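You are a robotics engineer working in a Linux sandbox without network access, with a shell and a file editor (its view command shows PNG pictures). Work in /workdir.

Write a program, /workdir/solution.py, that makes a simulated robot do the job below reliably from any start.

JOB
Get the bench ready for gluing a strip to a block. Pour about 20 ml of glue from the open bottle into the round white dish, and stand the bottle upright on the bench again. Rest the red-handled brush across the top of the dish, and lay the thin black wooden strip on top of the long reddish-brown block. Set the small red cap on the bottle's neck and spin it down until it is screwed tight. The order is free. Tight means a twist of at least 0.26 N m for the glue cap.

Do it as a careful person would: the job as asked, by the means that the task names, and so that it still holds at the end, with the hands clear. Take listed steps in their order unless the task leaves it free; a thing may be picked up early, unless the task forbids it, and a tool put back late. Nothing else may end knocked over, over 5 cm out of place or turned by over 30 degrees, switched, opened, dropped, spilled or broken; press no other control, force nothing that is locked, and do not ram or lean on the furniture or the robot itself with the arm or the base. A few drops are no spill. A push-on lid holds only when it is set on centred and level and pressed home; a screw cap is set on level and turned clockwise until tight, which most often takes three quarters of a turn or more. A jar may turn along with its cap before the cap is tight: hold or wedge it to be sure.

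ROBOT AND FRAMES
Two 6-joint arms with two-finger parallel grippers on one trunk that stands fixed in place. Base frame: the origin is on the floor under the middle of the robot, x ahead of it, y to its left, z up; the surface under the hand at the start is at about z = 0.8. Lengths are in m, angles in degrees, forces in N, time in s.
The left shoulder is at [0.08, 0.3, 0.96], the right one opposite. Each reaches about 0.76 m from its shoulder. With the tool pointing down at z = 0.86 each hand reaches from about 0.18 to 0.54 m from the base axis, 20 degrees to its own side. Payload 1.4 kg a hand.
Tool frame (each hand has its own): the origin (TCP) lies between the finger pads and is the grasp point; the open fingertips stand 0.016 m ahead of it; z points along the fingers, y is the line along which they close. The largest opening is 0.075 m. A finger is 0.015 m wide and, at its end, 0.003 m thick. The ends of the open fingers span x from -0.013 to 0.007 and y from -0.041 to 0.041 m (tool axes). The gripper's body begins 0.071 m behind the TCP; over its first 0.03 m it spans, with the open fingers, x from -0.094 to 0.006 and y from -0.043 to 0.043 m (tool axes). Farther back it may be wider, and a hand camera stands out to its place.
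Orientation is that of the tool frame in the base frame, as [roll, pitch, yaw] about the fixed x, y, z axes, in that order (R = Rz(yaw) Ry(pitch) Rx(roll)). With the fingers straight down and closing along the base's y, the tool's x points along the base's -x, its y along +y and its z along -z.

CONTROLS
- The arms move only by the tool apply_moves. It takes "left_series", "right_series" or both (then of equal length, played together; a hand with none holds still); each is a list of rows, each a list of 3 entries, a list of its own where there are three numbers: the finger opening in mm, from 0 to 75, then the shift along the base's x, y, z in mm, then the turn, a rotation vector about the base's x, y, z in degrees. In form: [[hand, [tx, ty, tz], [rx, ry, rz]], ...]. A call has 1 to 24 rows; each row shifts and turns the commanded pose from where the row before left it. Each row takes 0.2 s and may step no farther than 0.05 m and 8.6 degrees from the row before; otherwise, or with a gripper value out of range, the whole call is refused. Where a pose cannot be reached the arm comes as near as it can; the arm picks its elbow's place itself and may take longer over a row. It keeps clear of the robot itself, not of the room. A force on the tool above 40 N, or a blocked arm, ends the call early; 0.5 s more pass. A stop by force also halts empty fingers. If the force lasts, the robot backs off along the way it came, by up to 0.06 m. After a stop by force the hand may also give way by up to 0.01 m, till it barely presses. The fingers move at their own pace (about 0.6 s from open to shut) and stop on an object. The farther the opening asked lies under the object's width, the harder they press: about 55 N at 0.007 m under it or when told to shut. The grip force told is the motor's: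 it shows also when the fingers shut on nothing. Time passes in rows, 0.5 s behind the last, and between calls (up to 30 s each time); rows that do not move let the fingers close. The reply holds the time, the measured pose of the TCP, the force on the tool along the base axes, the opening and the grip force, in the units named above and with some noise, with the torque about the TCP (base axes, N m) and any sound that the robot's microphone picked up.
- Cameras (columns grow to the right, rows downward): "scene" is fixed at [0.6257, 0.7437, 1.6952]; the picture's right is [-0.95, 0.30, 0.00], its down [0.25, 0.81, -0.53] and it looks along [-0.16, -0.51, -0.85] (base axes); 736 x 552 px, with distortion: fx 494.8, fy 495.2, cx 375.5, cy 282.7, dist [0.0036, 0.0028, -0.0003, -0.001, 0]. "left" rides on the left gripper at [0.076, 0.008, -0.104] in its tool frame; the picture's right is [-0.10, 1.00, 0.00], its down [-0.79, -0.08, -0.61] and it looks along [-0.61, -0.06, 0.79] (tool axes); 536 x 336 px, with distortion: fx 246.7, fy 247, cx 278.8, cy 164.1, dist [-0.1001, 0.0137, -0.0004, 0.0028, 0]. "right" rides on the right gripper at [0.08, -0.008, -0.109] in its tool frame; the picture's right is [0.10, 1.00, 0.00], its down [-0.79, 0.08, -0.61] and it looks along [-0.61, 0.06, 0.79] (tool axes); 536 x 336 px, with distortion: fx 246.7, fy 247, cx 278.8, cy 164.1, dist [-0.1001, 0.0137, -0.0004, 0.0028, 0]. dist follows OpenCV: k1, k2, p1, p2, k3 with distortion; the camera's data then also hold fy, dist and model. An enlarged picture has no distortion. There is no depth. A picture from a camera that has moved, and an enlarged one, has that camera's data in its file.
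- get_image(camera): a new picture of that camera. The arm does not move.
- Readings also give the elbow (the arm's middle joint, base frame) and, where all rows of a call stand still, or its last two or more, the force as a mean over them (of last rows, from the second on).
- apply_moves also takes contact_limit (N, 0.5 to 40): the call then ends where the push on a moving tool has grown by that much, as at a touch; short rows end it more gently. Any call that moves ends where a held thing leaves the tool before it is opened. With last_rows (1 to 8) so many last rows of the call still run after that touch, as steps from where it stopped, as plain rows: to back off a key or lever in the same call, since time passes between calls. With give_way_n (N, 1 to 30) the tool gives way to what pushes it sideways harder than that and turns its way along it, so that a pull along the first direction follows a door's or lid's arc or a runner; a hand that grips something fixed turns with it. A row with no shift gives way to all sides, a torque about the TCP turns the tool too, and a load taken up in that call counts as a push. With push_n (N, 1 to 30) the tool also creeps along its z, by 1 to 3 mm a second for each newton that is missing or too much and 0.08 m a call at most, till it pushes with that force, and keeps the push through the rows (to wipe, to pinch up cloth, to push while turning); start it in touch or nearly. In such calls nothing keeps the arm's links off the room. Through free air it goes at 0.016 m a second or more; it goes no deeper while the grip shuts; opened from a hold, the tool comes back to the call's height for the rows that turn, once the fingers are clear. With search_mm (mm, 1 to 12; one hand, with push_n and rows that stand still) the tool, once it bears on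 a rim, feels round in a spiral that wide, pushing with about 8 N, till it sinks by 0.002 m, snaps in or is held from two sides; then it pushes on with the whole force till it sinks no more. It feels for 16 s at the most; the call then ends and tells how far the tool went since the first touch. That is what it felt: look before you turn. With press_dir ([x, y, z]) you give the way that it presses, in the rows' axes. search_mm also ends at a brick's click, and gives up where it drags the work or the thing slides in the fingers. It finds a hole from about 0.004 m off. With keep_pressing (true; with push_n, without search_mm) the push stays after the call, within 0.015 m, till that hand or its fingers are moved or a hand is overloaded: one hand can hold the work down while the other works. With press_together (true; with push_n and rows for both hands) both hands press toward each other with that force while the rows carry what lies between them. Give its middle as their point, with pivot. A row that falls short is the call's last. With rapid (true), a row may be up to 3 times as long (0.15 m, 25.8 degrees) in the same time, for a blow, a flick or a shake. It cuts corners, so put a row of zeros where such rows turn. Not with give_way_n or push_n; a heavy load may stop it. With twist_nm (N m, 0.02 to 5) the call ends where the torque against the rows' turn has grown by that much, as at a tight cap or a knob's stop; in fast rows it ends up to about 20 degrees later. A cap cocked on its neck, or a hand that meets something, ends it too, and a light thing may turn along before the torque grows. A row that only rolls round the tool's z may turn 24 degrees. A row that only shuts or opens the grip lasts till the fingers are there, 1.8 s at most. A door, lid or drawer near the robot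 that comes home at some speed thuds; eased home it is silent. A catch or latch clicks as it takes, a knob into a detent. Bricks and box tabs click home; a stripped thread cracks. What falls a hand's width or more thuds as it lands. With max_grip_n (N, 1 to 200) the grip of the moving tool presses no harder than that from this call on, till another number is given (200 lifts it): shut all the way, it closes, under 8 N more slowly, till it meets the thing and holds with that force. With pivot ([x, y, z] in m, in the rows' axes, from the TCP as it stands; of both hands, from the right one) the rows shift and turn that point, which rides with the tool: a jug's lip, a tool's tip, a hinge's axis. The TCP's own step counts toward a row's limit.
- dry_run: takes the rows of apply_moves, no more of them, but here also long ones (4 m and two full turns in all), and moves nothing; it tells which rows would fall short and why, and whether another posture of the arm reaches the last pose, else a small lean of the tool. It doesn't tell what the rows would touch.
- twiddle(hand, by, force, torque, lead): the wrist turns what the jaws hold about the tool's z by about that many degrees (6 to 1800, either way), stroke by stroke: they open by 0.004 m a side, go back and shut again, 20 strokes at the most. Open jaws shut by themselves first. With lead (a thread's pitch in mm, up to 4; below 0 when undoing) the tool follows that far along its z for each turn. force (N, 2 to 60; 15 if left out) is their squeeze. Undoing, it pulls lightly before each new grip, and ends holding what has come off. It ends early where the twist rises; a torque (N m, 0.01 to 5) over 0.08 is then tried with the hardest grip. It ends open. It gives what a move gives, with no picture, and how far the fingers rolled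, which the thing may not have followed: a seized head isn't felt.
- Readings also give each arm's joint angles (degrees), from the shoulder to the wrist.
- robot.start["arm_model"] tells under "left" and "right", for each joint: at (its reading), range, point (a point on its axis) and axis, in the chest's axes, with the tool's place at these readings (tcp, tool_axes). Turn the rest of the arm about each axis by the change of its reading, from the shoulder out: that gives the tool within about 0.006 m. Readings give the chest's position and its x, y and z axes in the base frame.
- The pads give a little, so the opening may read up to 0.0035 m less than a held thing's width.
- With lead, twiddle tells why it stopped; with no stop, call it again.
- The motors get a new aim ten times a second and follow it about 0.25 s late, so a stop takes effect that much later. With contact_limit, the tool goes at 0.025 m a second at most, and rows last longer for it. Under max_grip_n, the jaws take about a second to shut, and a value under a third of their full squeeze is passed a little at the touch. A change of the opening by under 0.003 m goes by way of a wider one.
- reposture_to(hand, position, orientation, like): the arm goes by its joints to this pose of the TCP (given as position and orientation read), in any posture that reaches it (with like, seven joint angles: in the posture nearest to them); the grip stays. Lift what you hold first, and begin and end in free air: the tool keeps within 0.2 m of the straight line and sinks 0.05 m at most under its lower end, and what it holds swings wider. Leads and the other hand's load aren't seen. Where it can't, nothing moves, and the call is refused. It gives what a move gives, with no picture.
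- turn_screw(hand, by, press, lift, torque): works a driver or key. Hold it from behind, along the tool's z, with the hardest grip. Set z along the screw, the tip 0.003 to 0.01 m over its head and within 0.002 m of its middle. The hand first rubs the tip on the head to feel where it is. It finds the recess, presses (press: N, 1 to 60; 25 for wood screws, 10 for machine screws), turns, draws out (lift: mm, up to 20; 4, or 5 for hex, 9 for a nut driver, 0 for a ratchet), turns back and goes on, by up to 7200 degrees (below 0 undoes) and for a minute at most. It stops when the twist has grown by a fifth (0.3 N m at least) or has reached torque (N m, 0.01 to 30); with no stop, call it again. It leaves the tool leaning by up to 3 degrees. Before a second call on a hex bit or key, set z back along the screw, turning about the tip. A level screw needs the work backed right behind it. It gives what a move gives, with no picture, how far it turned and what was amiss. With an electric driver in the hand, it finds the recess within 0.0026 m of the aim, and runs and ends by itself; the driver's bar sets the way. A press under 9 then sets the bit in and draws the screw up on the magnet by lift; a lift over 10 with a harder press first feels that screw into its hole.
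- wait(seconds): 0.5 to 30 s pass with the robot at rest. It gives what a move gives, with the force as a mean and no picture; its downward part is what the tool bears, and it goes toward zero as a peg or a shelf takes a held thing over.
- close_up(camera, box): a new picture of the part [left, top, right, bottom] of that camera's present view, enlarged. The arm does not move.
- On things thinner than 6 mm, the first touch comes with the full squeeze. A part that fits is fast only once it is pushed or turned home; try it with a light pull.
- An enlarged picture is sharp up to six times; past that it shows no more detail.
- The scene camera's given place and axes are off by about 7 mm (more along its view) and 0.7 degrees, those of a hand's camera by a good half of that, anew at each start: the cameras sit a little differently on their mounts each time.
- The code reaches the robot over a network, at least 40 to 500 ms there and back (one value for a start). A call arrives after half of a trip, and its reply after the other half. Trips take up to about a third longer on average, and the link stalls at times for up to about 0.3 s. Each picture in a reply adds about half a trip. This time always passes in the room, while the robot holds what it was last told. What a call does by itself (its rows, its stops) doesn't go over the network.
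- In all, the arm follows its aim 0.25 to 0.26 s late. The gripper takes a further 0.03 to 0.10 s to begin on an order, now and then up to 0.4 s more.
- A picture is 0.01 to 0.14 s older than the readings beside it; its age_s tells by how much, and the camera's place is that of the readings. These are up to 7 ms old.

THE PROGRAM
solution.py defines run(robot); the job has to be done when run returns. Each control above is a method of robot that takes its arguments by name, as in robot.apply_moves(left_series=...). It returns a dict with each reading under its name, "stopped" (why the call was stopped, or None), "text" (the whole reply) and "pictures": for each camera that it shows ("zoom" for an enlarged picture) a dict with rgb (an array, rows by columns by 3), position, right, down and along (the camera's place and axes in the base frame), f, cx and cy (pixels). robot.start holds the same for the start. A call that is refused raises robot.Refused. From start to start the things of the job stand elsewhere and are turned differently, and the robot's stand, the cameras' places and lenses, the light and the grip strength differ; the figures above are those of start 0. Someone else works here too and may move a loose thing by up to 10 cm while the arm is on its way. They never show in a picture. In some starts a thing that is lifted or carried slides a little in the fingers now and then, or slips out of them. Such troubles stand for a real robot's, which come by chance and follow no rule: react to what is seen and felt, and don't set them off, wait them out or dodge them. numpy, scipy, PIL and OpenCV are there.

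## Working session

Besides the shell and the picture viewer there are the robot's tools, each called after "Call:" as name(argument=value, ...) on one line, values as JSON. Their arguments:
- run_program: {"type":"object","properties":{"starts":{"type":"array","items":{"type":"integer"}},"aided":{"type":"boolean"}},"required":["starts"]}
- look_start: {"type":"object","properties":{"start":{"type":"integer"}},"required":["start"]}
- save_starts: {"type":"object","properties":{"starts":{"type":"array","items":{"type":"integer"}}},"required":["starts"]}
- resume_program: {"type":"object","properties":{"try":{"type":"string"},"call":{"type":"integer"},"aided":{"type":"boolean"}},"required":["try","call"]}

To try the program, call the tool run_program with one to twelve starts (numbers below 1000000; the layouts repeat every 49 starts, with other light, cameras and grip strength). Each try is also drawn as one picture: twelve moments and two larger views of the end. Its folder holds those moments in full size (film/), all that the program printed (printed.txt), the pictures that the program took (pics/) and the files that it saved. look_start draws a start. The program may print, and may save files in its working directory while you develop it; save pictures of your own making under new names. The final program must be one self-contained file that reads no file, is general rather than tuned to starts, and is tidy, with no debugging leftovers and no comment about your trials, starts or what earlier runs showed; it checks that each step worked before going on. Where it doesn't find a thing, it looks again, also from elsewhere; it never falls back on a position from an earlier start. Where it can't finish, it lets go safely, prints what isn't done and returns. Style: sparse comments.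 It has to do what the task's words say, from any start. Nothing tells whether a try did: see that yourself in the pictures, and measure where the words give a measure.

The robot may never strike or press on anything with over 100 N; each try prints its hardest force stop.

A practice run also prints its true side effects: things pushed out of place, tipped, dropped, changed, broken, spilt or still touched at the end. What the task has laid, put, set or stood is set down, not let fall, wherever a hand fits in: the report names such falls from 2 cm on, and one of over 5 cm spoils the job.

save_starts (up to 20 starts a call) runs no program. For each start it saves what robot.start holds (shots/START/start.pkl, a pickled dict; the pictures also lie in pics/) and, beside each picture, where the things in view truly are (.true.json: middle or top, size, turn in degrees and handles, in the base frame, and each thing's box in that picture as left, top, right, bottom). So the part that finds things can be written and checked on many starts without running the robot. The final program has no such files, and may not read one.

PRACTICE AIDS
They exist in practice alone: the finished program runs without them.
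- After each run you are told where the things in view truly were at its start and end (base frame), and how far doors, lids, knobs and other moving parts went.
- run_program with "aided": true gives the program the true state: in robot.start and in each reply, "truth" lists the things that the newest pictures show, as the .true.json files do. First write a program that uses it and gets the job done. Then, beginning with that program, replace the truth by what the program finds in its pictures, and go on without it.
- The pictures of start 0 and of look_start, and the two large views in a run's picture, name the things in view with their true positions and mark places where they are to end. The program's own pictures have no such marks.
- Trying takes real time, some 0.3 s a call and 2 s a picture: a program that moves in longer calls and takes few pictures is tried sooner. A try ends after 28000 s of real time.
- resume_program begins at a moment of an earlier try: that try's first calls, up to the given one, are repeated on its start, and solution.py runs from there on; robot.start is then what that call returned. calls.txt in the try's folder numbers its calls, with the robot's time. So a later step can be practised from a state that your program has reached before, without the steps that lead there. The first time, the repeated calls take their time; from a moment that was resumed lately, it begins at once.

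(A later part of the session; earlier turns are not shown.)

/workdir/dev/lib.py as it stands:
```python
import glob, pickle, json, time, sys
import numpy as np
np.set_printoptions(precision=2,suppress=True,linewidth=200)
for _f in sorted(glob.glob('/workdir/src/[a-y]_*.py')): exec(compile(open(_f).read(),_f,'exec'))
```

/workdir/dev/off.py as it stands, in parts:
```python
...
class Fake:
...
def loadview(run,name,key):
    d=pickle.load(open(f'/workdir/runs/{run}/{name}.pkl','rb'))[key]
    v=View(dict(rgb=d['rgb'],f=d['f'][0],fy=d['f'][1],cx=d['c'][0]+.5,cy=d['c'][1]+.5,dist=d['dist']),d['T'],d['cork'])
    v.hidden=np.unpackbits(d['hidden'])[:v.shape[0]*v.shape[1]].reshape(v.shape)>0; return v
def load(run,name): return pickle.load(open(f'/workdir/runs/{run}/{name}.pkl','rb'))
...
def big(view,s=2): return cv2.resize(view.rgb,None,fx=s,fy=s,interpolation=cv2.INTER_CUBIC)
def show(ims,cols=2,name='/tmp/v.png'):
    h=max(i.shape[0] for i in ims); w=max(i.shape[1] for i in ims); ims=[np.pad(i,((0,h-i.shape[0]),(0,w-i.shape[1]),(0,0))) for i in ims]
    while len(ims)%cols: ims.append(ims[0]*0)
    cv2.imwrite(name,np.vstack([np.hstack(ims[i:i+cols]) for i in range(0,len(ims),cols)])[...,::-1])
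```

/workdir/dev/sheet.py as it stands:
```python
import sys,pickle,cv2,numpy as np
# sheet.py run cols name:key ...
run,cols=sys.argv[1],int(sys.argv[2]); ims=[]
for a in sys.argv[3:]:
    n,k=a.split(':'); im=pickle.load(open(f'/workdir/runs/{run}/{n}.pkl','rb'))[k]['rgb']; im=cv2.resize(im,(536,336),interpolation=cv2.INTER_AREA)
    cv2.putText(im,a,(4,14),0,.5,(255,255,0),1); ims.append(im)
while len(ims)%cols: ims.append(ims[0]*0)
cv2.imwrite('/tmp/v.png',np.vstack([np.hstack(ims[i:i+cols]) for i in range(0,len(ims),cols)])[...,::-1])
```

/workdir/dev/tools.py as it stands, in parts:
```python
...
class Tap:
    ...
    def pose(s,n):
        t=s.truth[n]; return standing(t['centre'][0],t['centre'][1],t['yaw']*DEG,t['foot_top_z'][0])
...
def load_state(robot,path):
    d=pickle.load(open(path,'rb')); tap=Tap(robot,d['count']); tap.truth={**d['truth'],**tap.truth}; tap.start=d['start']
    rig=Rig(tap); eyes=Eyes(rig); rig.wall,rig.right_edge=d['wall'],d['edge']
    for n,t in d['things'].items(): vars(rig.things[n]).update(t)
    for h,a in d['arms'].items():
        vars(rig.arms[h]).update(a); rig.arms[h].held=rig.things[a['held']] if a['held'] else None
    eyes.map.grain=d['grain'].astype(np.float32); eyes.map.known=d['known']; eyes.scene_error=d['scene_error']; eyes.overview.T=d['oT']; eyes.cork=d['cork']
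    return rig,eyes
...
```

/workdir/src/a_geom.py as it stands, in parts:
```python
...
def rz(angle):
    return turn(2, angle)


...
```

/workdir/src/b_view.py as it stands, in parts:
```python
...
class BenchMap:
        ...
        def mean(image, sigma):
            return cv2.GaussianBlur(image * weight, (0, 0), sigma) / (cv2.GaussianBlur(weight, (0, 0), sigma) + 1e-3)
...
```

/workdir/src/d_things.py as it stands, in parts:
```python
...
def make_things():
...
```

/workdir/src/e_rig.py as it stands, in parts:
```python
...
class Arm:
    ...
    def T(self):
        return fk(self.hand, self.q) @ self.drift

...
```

Call:
run_program(starts=[4,5,6,7,8,9,10,11,12,13,14,15], aided=true)

```text
start 4: the program ran to its end; ended at 31 s after 19 calls; force stops 0; side effects: none; picture: runs/014_start4/film.png
truly, at the start (base frame, m): glue bottle middle [0.638, -0.136, 0.857], turned 100.0 degrees; glue dish middle [0.658, -0.221, 0.817], turned -179.0 degrees; cork-faced assembly bench top [0.59, 0.02, 0.8], turned -180.0 degrees; glue brush middle [0.521, 0.23, 0.808], turned -71.0 degrees; ebony strip middle [0.34, -0.231, 0.803], turned -107.0 degrees; mahogany block middle [0.499, -0.266, 0.809], turned -11.0 degrees; glue cap middle [0.47, -0.001, 0.812], turned -180.0 degrees; felt buffing block middle [0.64, 0.019, 0.815], turned -180.0 degrees
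truly, at the end (base frame, m): glue bottle middle [0.638, -0.136, 0.857], turned 100.0 degrees; glue dish middle [0.658, -0.221, 0.817], turned -179.0 degrees; cork-faced assembly bench top [0.59, 0.02, 0.8], turned -180.0 degrees; glue brush middle [0.521, 0.23, 0.808], turned -71.0 degrees; ebony strip middle [0.34, -0.231, 0.803], turned -107.0 degrees; mahogany block middle [0.499, -0.266, 0.809], turned -11.0 degrees; glue cap middle [0.47, -0.001, 0.812], turned -180.0 degrees; felt buffing block middle [0.64, 0.019, 0.815], turned -180.0 degrees
cpu 6.560541263 tiles 3 located [71, 84, 62, 86, 59, 85, 87, 78, 85, 83] tips [True, True]
left [ 0.02 -0.11 -0.13 -0.61  2.09  1.39] [  83.76    5.64 -109.22]
right [-1.18  0.04 -0.03  1.61 -0.52 -1.03] [  83.72  -10.07 -106.96]
state survey call 19 t 29.2

start 5: the program ran to its end; ended at 24 s after 19 calls; force stops 0; side effects: none; picture: runs/014_start5/film.png
truly, at the start (base frame, m): glue bottle middle [0.606, 0.102, 0.857], turned -17.0 degrees; glue dish middle [0.534, -0.16, 0.817], turned 3.0 degrees; cork-faced assembly bench top [0.54, 0.07, 0.8], turned -180.0 degrees; glue brush middle [0.382, 0.274, 0.808], turned 5.0 degrees; ebony strip middle [0.263, -0.071, 0.803], turned -97.0 degrees; mahogany block middle [0.362, -0.045, 0.809], turned -107.0 degrees; glue cap middle [0.42, 0.221, 0.812], turned -180.0 degrees; felt buffing block middle [0.59, 0.241, 0.815], turned -180.0 degrees
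truly, at the end (base frame, m): glue bottle middle [0.606, 0.102, 0.857], turned -17.0 degrees; glue dish middle [0.534, -0.16, 0.817], turned 3.0 degrees; cork-faced assembly bench top [0.54, 0.07, 0.8], turned -180.0 degrees; glue brush middle [0.382, 0.274, 0.808], turned 5.0 degrees; ebony strip middle [0.263, -0.071, 0.803], turned -97.0 degrees; mahogany block middle [0.362, -0.045, 0.809], turned -107.0 degrees; glue cap middle [0.42, 0.221, 0.812], turned -180.0 degrees; felt buffing block middle [0.59, 0.241, 0.815], turned -180.0 degrees
cpu 6.706102769999999 tiles 3 located [86, 18, 88, 12, 87, 31, 82, 50, 84, 39] tips [True, True]
left [-0.63 -0.19  0.45 -2.08 -0.54  0.66] [  82.36    9.38 -113.59]
right [-0.53  0.31 -0.08  0.56 -0.81 -2.89] [  79.59   -7.82 -109.58]
state survey call 19 t 23.6

start 6: the program ran to its end; ended at 25 s after 20 calls; force stops 0; side effects: none; picture: runs/014_start6/film.png
truly, at the start (base frame, m): glue bottle middle [0.487, 0.248, 0.857], turned 90.0 degrees; glue dish middle [0.486, 0.071, 0.817], turned -46.0 degrees; cork-faced assembly bench top [0.54, 0.12, 0.8], turned -180.0 degrees; glue brush middle [0.308, 0.412, 0.808], turned 178.0 degrees; ebony strip middle [0.37, 0.146, 0.803], turned 112.0 degrees; mahogany block middle [0.277, -0.13, 0.809], turned 88.0 degrees; glue cap middle [0.42, 0.265, 0.812], turned -180.0 degrees; felt buffing block middle [0.59, 0.285, 0.815], turned -180.0 degrees
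truly, at the end (base frame, m): glue bottle middle [0.487, 0.248, 0.857], turned 90.0 degrees; glue dish middle [0.486, 0.071, 0.817], turned -46.0 degrees; cork-faced assembly bench top [0.54, 0.12, 0.8], turned -180.0 degrees; glue brush middle [0.308, 0.412, 0.808], turned 178.0 degrees; ebony strip middle [0.37, 0.146, 0.803], turned 112.0 degrees; mahogany block middle [0.277, -0.13, 0.809], turned 88.0 degrees; glue cap middle [0.42, 0.265, 0.812], turned -180.0 degrees; felt buffing block middle [0.59, 0.285, 0.815], turned -180.0 degrees
cpu 6.967251154 tiles 4 located [87, 42, 85, 37, 86, 48, 82, 70, 87, 56] tips [True, True]
left [ 0.12 -0.05  0.14 -0.6   1.72 -0.17] [  82.87    7.68 -110.4 ]
right [-0.25  0.03  0.26  0.57  2.22  0.22] [  74.85   -9.11 -108.02]
state survey call 20 t 24.7

start 7: the program ran to its end; ended at 30 s after 19 calls; force stops 0; side effects: none; picture: runs/014_start7/film.png
truly, at the start (base frame, m): glue bottle middle [0.632, 0.107, 0.857], turned 101.0 degrees; glue dish middle [0.593, -0.211, 0.817], turned 95.0 degrees; cork-faced assembly bench top [0.54, 0.02, 0.8], turned -180.0 degrees; glue brush middle [0.52, 0.268, 0.808], turned 129.0 degrees; ebony strip middle [0.456, -0.081, 0.803], turned -126.0 degrees; mahogany block middle [0.437, -0.24, 0.809], turned -180.0 degrees; glue cap middle [0.551, 0.12, 0.812], turned -180.0 degrees; felt buffing block middle [0.721, 0.14, 0.815], turned -180.0 degrees
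truly, at the end (base frame, m): glue bottle middle [0.632, 0.107, 0.857], turned 101.0 degrees; glue dish middle [0.593, -0.211, 0.817], turned 95.0 degrees; cork-faced assembly bench top [0.54, 0.02, 0.8], turned -180.0 degrees; glue brush middle [0.52, 0.268, 0.808], turned 129.0 degrees; ebony strip middle [0.456, -0.081, 0.803], turned -126.0 degrees; mahogany block middle [0.437, -0.24, 0.809], turned -180.0 degrees; glue cap middle [0.551, 0.12, 0.812], turned -180.0 degrees; felt buffing block middle [0.721, 0.14, 0.815], turned -180.0 degrees
cpu 6.626218081 tiles 3 located [82, 80, 63, 93, 70, 90, 81, 84, 94, 79] tips [True, True]
left [-1.31 -1.22  1.47 -6.49  2.46  0.72] [  78.87    8.5  -109.63]
right [-3.19  0.92 -0.61  1.77 -0.72  2.51] [  76.86   -8.25 -102.08]
state survey call 19 t 29.1

start 8: the program ran to its end; ended at 26 s after 19 calls; force stops 0; side effects: none; picture: runs/014_start8/film.png
truly, at the start (base frame, m): glue bottle middle [0.562, 0.164, 0.857], turned 100.0 degrees; glue dish middle [0.628, -0.135, 0.817], turned 102.0 degrees; cork-faced assembly bench top [0.59, 0.07, 0.8], turned -180.0 degrees; glue brush middle [0.534, 0.387, 0.808], turned -176.0 degrees; ebony strip middle [0.387, -0.01, 0.803], turned -79.0 degrees; mahogany block middle [0.594, -0.285, 0.809], turned -166.0 degrees; glue cap middle [0.47, 0.139, 0.812], turned -180.0 degrees; felt buffing block middle [0.64, 0.159, 0.815], turned -180.0 degrees
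truly, at the end (base frame, m): glue bottle middle [0.562, 0.164, 0.857], turned 100.0 degrees; glue dish middle [0.628, -0.135, 0.817], turned 102.0 degrees; cork-faced assembly bench top [0.59, 0.07, 0.8], turned -180.0 degrees; glue brush middle [0.534, 0.387, 0.808], turned -176.0 degrees; ebony strip middle [0.387, -0.01, 0.803], turned -79.0 degrees; mahogany block middle [0.594, -0.285, 0.809], turned -166.0 degrees; glue cap middle [0.47, 0.139, 0.812], turned -180.0 degrees; felt buffing block middle [0.64, 0.159, 0.815], turned -180.0 degrees
cpu 6.675866906 tiles 3 located [85, 55, 93, 49, 89, 48, 90, 76, 92, 74] tips [True, True]
left [ 0.55  0.06  0.22 -0.18  1.05 -6.49] [  71.65    4.09 -106.3 ]
right [ 0.54 -0.03  0.2  -1.01  2.25 -0.13] [  73.39   -7.49 -102.83]
state survey call 19 t 25.2

start 9: the program ran to its end; ended at 26 s after 22 calls; force stops 0; side effects: none; picture: runs/014_start9/film.png
truly, at the start (base frame, m): glue bottle middle [0.484, 0.147, 0.857], turned -99.0 degrees; glue dish middle [0.576, -0.02, 0.817], turned 13.0 degrees; cork-faced assembly bench top [0.54, 0.02, 0.8], turned -180.0 degrees; glue brush middle [0.5, 0.55, 0.808], turned 31.0 degrees; ebony strip middle [0.327, -0.019, 0.803], turned 26.0 degrees; mahogany block middle [0.332, -0.149, 0.809], turned -27.0 degrees; glue cap middle [0.42, 0.307, 0.812], turned -180.0 degrees; felt buffing block middle [0.59, 0.327, 0.815], turned -180.0 degrees
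truly, at the end (base frame, m): glue bottle middle [0.484, 0.147, 0.857], turned -99.0 degrees; glue dish middle [0.576, -0.02, 0.817], turned 13.0 degrees; cork-faced assembly bench top [0.54, 0.02, 0.8], turned -180.0 degrees; glue brush middle [0.5, 0.55, 0.808], turned 31.0 degrees; ebony strip middle [0.327, -0.019, 0.803], turned 26.0 degrees; mahogany block middle [0.332, -0.149, 0.809], turned -27.0 degrees; glue cap middle [0.42, 0.307, 0.812], turned -180.0 degrees; felt buffing block middle [0.59, 0.327, 0.815], turned -180.0 degrees
cpu 6.801706268 tiles 6 located [86, 89, 90, 92, 81, 93, 88, 91, 84, 91] tips [True, True]
left [ 1.26  0.23 -0.04 -0.43  0.92  0.4 ] [  83.16    9.15 -113.04]
right [ 1.18 -0.28  0.21 -2.91  1.32 -0.62] [  84.92   -8.05 -118.44]
state survey call 22 t 25.7

start 10: the program ran to its end; ended at 25 s after 19 calls; force stops 0; side effects: none; picture: runs/014_start10/film.png
truly, at the start (base frame, m): glue bottle middle [0.483, 0.255, 0.857], turned 79.0 degrees; glue dish middle [0.63, 0.072, 0.817], turned -147.0 degrees; cork-faced assembly bench top [0.59, 0.07, 0.8], turned -180.0 degrees; glue brush middle [0.556, 0.514, 0.808], turned -106.0 degrees; ebony strip middle [0.506, 0.186, 0.803], turned 163.0 degrees; mahogany block middle [0.415, -0.108, 0.809], turned 83.0 degrees; glue cap middle [0.47, 0.365, 0.812], turned -180.0 degrees; felt buffing block middle [0.64, 0.385, 0.815], turned -180.0 degrees
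truly, at the end (base frame, m): glue bottle middle [0.483, 0.255, 0.857], turned 79.0 degrees; glue dish middle [0.63, 0.072, 0.817], turned -147.0 degrees; cork-faced assembly bench top [0.59, 0.07, 0.8], turned -180.0 degrees; glue brush middle [0.556, 0.514, 0.808], turned -106.0 degrees; ebony strip middle [0.506, 0.186, 0.803], turned 163.0 degrees; mahogany block middle [0.415, -0.108, 0.809], turned 83.0 degrees; glue cap middle [0.47, 0.365, 0.812], turned -180.0 degrees; felt buffing block middle [0.64, 0.385, 0.815], turned -180.0 degrees
cpu 5.975748502 tiles 3 located [93, 0, 85, 0, 78, 24, 89, 49, 89, 14] tips [True, True]
left [ 0.29 -0.07  0.45  2.13 -1.14 -0.56] [  82.72   10.04 -107.89]
right [ 0.83 -0.2   0.17  1.46  1.24  0.82] [  76.2    -5.13 -105.4 ]
state survey call 19 t 24.5

start 11: the program ran to its end; ended at 24 s after 19 calls; force stops 0; side effects: none; picture: runs/014_start11/film.png
truly, at the start (base frame, m): glue bottle middle [0.654, 0.099, 0.857], turned 96.0 degrees; glue dish middle [0.705, -0.041, 0.817], turned -46.0 degrees; cork-faced assembly bench top [0.64, 0.07, 0.8], turned -180.0 degrees; glue brush middle [0.743, 0.335, 0.808], turned -67.0 degrees; ebony strip middle [0.61, -0.003, 0.803], turned -60.0 degrees; mahogany block middle [0.645, -0.24, 0.809], turned -86.0 degrees; glue cap middle [0.631, 0.17, 0.812], turned -180.0 degrees; felt buffing block middle [0.801, 0.19, 0.815], turned -180.0 degrees
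truly, at the end (base frame, m): glue bottle middle [0.654, 0.099, 0.857], turned 96.0 degrees; glue dish middle [0.705, -0.041, 0.817], turned -46.0 degrees; cork-faced assembly bench top [0.64, 0.07, 0.8], turned -180.0 degrees; glue brush middle [0.743, 0.335, 0.808], turned -67.0 degrees; ebony strip middle [0.61, -0.003, 0.803], turned -60.0 degrees; mahogany block middle [0.645, -0.24, 0.809], turned -86.0 degrees; glue cap middle [0.631, 0.17, 0.812], turned -180.0 degrees; felt buffing block middle [0.801, 0.19, 0.815], turned -180.0 degrees
cpu 6.646752030999999 tiles 3 located [86, 93, 65, 103, 72, 93, 90, 99, 88, 91] tips [True, True]
left [ 1.46  0.43 -0.32  1.67 -0.06  1.53] [  80.11    8.43 -107.96]
right [ 1.02  0.05 -0.39 -1.75 -1.01  1.88] [  82.04  -11.48 -114.23]
state survey call 19 t 23.7

start 12: the program ran to its end; ended at 31 s after 20 calls; force stops 0; side effects: none; picture: runs/014_start12/film.png
truly, at the start (base frame, m): glue bottle middle [0.57, -0.144, 0.857], turned 36.0 degrees; glue dish middle [0.531, -0.312, 0.817], turned -25.0 degrees; cork-faced assembly bench top [0.54, 0.02, 0.8], turned -180.0 degrees; glue brush middle [0.298, 0.136, 0.808], turned -108.0 degrees; ebony strip middle [0.39, -0.24, 0.803], turned -135.0 degrees; mahogany block middle [0.359, -0.396, 0.809], turned -13.0 degrees; glue cap middle [0.42, -0.031, 0.812], turned -180.0 degrees; felt buffing block middle [0.59, -0.011, 0.815], turned -180.0 degrees
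truly, at the end (base frame, m): glue bottle middle [0.57, -0.144, 0.857], turned 36.0 degrees; glue dish middle [0.531, -0.312, 0.817], turned -25.0 degrees; cork-faced assembly bench top [0.54, 0.02, 0.8], turned -180.0 degrees; glue brush middle [0.298, 0.136, 0.808], turned -108.0 degrees; ebony strip middle [0.39, -0.24, 0.803], turned -135.0 degrees; mahogany block middle [0.359, -0.396, 0.809], turned -13.0 degrees; glue cap middle [0.42, -0.031, 0.812], turned -180.0 degrees; felt buffing block middle [0.59, -0.011, 0.815], turned -180.0 degrees
cpu 6.155325882 tiles 4 located [0, 91, 0, 84, 27, 80, 52, 85, 20, 95] tips [True, True]
left [ 0.01 -0.11 -0.69  1.66 -0.47  2.85] [  75.33    9.25 -109.45]
right [ 0.03 -0.01 -0.66  1.69  0.48 -2.72] [  83.01   -5.86 -111.45]
state survey call 20 t 29.1

start 13: the program ran to its end; ended at 27 s after 19 calls; force stops 0; side effects: none; picture: runs/014_start13/film.png
truly, at the start (base frame, m): glue bottle middle [0.602, 0.0, 0.857], turned 28.0 degrees; glue dish middle [0.717, -0.23, 0.817], turned 149.0 degrees; cork-faced assembly bench top [0.49, -0.03, 0.8], turned -180.0 degrees; glue brush middle [0.51, 0.22, 0.808], turned 15.0 degrees; ebony strip middle [0.338, -0.148, 0.803], turned -94.0 degrees; mahogany block middle [0.49, -0.259, 0.809], turned 80.0 degrees; glue cap middle [0.521, 0.07, 0.812], turned -180.0 degrees; felt buffing block middle [0.691, 0.09, 0.815], turned -180.0 degrees
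truly, at the end (base frame, m): glue bottle middle [0.602, 0.0, 0.857], turned 28.0 degrees; glue dish middle [0.717, -0.23, 0.817], turned 149.0 degrees; cork-faced assembly bench top [0.49, -0.03, 0.8], turned -180.0 degrees; glue brush middle [0.51, 0.22, 0.808], turned 15.0 degrees; ebony strip middle [0.338, -0.148, 0.803], turned -94.0 degrees; mahogany block middle [0.49, -0.259, 0.809], turned 80.0 degrees; glue cap middle [0.521, 0.07, 0.812], turned -180.0 degrees; felt buffing block middle [0.691, 0.09, 0.815], turned -180.0 degrees
cpu 6.537894053 tiles 3 located [54, 84, 36, 90, 41, 87, 79, 88, 65, 89] tips [True, True]
left [ 2.05  0.52 -0.52  3.78  0.05  1.74] [  82.81    8.06 -108.38]
right [ 1.75 -0.37 -0.27 -1.07 -0.24 -3.39] [  84.15   -9.   -108.98]
state survey call 19 t 26.1

start 14: the program ran to its end; ended at 26 s after 20 calls; force stops 0; side effects: none; picture: runs/014_start14/film.png
truly, at the start (base frame, m): glue bottle middle [0.62, 0.094, 0.857], turned 140.0 degrees; glue dish middle [0.659, -0.062, 0.817], turned 142.0 degrees; cork-faced assembly bench top [0.59, 0.02, 0.8], turned -180.0 degrees; glue brush middle [0.497, 0.488, 0.808], turned -46.0 degrees; ebony strip middle [0.299, 0.015, 0.803], turned 91.0 degrees; mahogany block middle [0.437, -0.052, 0.809], turned -149.0 degrees; glue cap middle [0.47, 0.29, 0.812], turned -180.0 degrees; felt buffing block middle [0.64, 0.31, 0.815], turned -180.0 degrees
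truly, at the end (base frame, m): glue bottle middle [0.62, 0.094, 0.857], turned 140.0 degrees; glue dish middle [0.659, -0.062, 0.817], turned 142.0 degrees; cork-faced assembly bench top [0.59, 0.02, 0.8], turned -180.0 degrees; glue brush middle [0.497, 0.488, 0.808], turned -46.0 degrees; ebony strip middle [0.299, 0.015, 0.803], turned 91.0 degrees; mahogany block middle [0.437, -0.052, 0.809], turned -149.0 degrees; glue cap middle [0.47, 0.29, 0.812], turned -180.0 degrees; felt buffing block middle [0.64, 0.31, 0.815], turned -180.0 degrees
cpu 6.482757530000001 tiles 4 located [82, 18, 88, 0, 80, 28, 85, 40, 90, 33] tips [True, True]
left [ 0.91  0.33 -0.51  1.74  1.15  0.81] [  75.08    4.18 -103.13]
right [ 0.09 -0.2  -0.04 -0.12 -0.53 -1.52] [  86.1   -10.42 -110.35]
state survey call 20 t 25.2

start 15: the program ran to its end; ended at 26 s after 20 calls; force stops 0; side effects: none; picture: runs/014_start15/film.png
truly, at the start (base frame, m): glue bottle middle [0.522, 0.16, 0.857], turned -144.0 degrees; glue dish middle [0.445, 0.014, 0.817], turned -167.0 degrees; cork-faced assembly bench top [0.54, 0.07, 0.8], turned -180.0 degrees; glue brush middle [0.533, 0.447, 0.808], turned 20.0 degrees; ebony strip middle [0.335, 0.208, 0.803], turned 37.0 degrees; mahogany block middle [0.326, -0.141, 0.809], turned 173.0 degrees; glue cap middle [0.42, 0.28, 0.812], turned -180.0 degrees; felt buffing block middle [0.59, 0.3, 0.815], turned -180.0 degrees
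truly, at the end (base frame, m): glue bottle middle [0.522, 0.16, 0.857], turned -144.0 degrees; glue dish middle [0.445, 0.014, 0.817], turned -167.0 degrees; cork-faced assembly bench top [0.54, 0.07, 0.8], turned -180.0 degrees; glue brush middle [0.533, 0.447, 0.808], turned 20.0 degrees; ebony strip middle [0.335, 0.208, 0.803], turned 37.0 degrees; mahogany block middle [0.326, -0.141, 0.809], turned 173.0 degrees; glue cap middle [0.42, 0.28, 0.812], turned -180.0 degrees; felt buffing block middle [0.59, 0.3, 0.815], turned -180.0 degrees
cpu 6.986532379000001 tiles 4 located [80, 45, 90, 42, 87, 49, 84, 71, 85, 61] tips [True, True]
left [ 0.78  0.27 -0.24  2.62 -0.04 -1.75] [  77.49    6.13 -107.8 ]
right [ 0.37  0.01 -0.19  1.23  0.17  0.02] [  82.74  -10.13 -113.04]
state survey call 20 t 25.3
```

```bash
cd /workdir/dev; python sheet.py 014_start10 4 view00:v view01:v view02:v view03:v view04:v view05:v view06:v view07:v view08:v view09:v view10:v view11:v view12:v; cp /tmp/v.png /tmp/v1.png; python sheet.py 014_start12 4 view00:v view01:v view02:v view03:v view04:v view05:v view06:v view07:v view08:v view09:v view10:v view11:v view12:v view13:v
```

```text
(no output)
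```

View /tmp/v1.png

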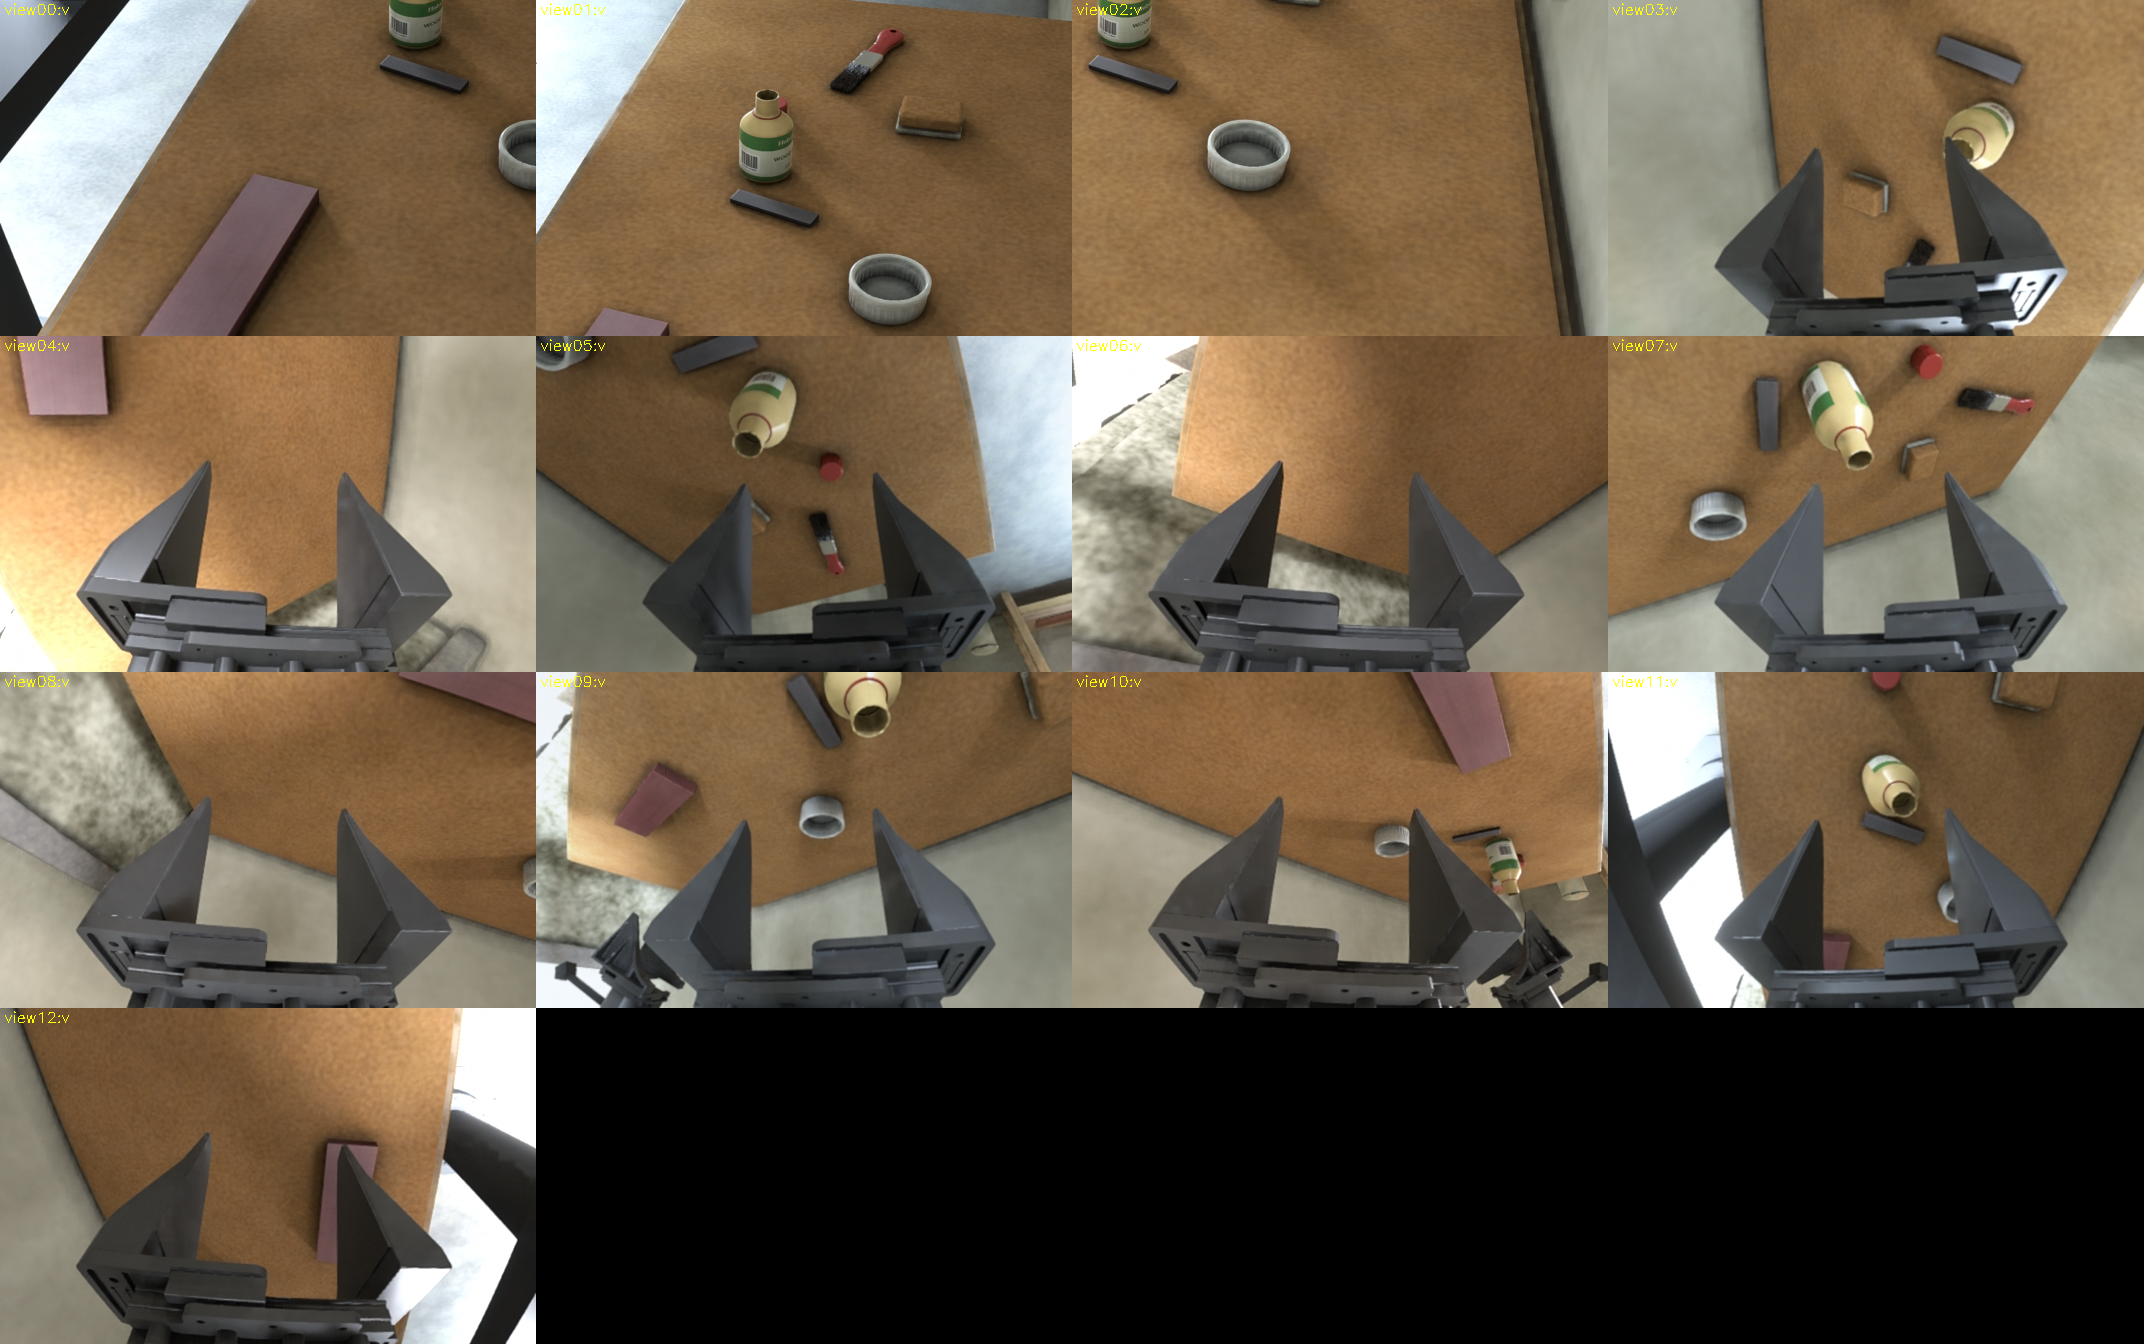

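View /tmp/v.png

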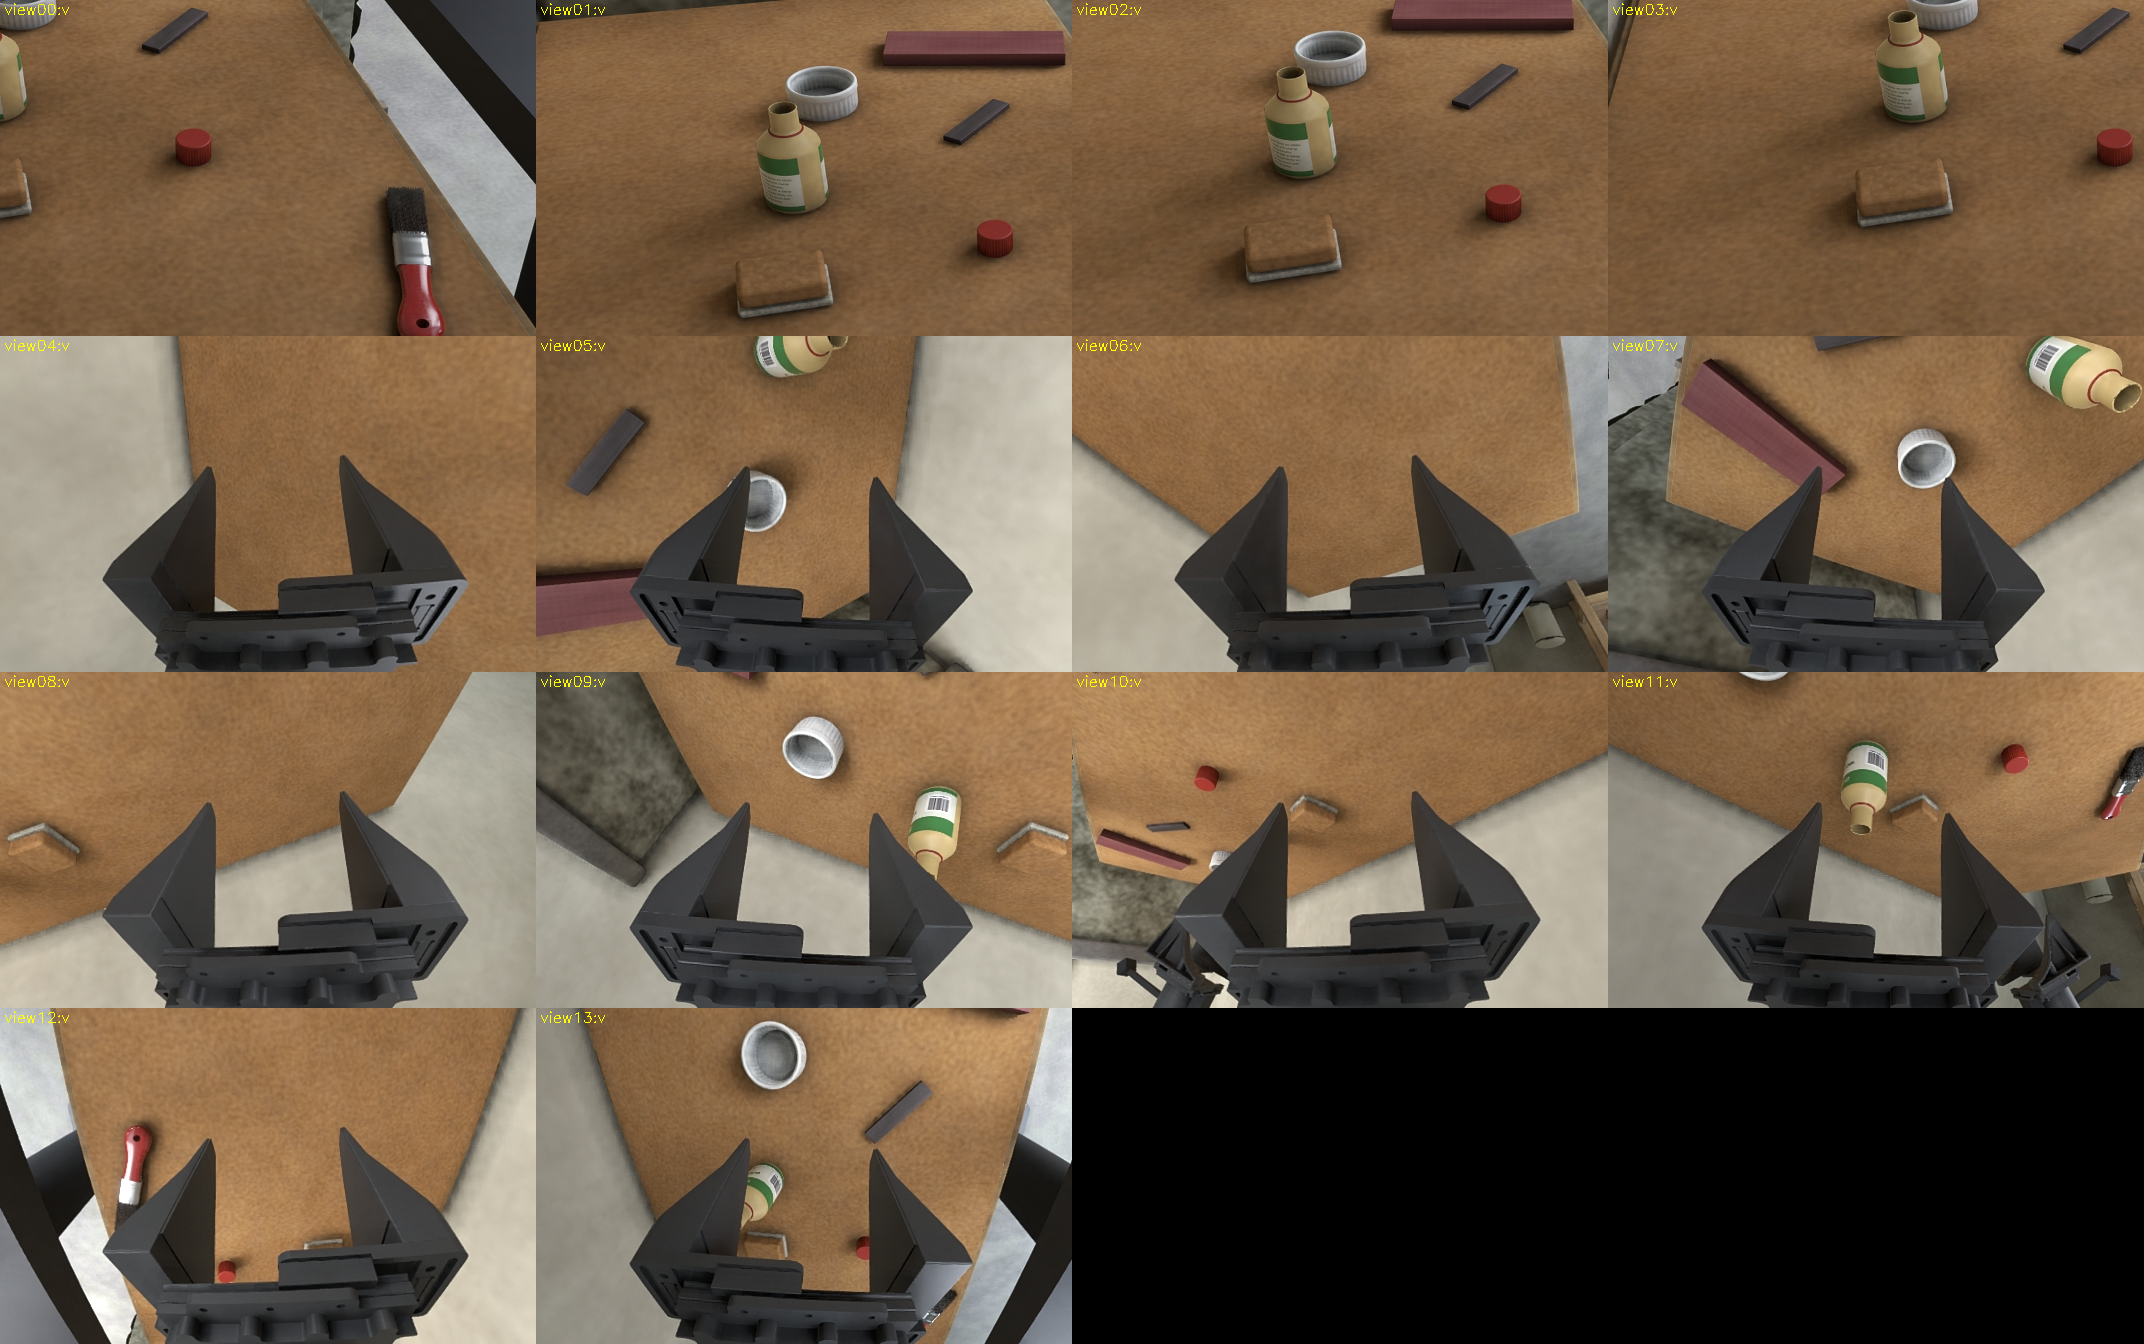

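```bash
cd /workdir/dev; cat >> off.py <<'E'
RUNS=[f'007_start{k}' for k in range(4)]+[f'014_start{k}' for k in range(4,16)]
def survey_of(run):
    rig,eyes=load_state(Fake(pickle.load(open(f'/workdir/runs/{run}/state_survey.pkl','rb'))['start']),f'/workdir/runs/{run}/state_survey.pkl')
    return rig,eyes,[loadview(run,os.path.basename(f)[:-4],'v') for f in sorted(glob.glob(f'/workdir/runs/{run}/view*.pkl'))]
def align(A,B):
    a,b=A.mean(0),B.mean(0); H=(A-a).T@(B-b); t=np.arctan2(H[0,1]-H[1,0],H[0,0]+H[1,1]); R=rz(t); return pose(R,np.r_[b,0]-R@np.r_[a,0])
E
cat > t6.py <<'E'
from off import *
b=make_things()['bottle']; ims=[]
for run,n,k in [('013_start1','pre','v'),('013_start1','at','v'),('013_start1','lift','z'),('013_start1','r0','v')]:
    v=loadview(run,n,k); ims.append(big(v,1.4))
show(ims)
E
python t6.py
```

```text
(no output)
```

View /tmp/v.png

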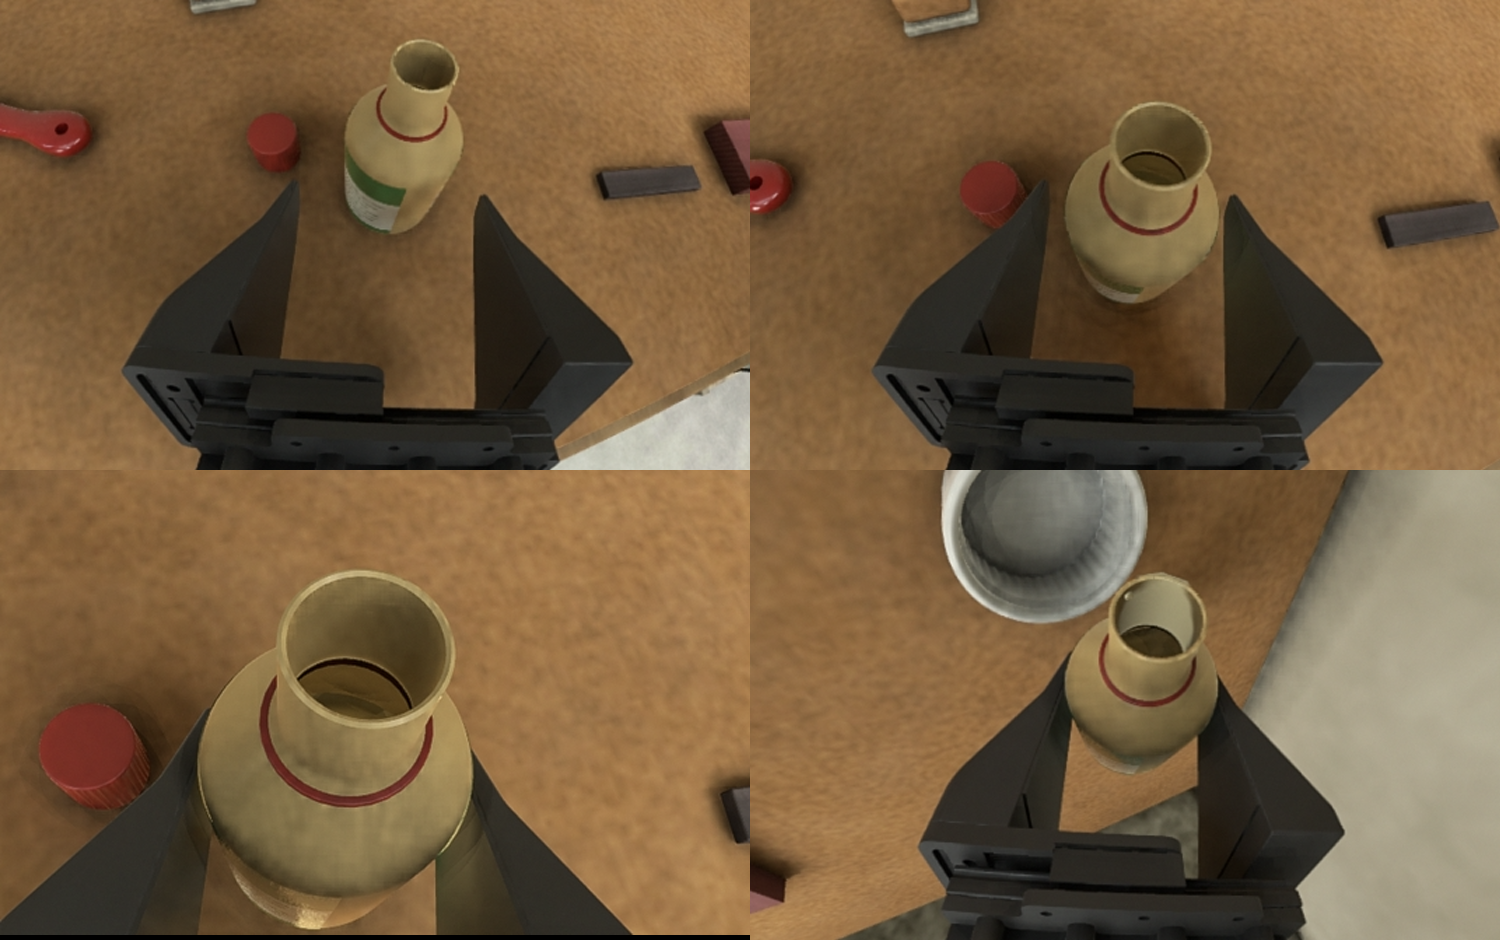

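```bash
cd /workdir/dev; cat > t6.py <<'E'
from off import *
ims=[]
for run,n,k,box_ in [('013_start1','pre','v',(200,10,380,190)),('013_start1','at','v',(190,50,370,230)),('013_start1','r0','v',(190,50,370,230)),('014_start10','view07','v',(150,0,330,180)),('014_start12','view07','v',(356,0,536,180))]:
    v=loadview(run,n,k); x0,y0,x1,y1=box_; t=(v.tone-v.cork)[y0:y1,x0:x1]
    ims.append(np.vstack([cv2.resize(i,None,fx=1.6,fy=1.6) for i in [v.rgb[y0:y1,x0:x1]]+[cv2.applyColorMap(np.clip(128+t[...,c]*400,0,255).astype(np.uint8),cv2.COLORMAP_TURBO)[...,::-1] for c in (0,1)]]))
show(ims,5)
E
python t6.py
```

```text
(no output)
```

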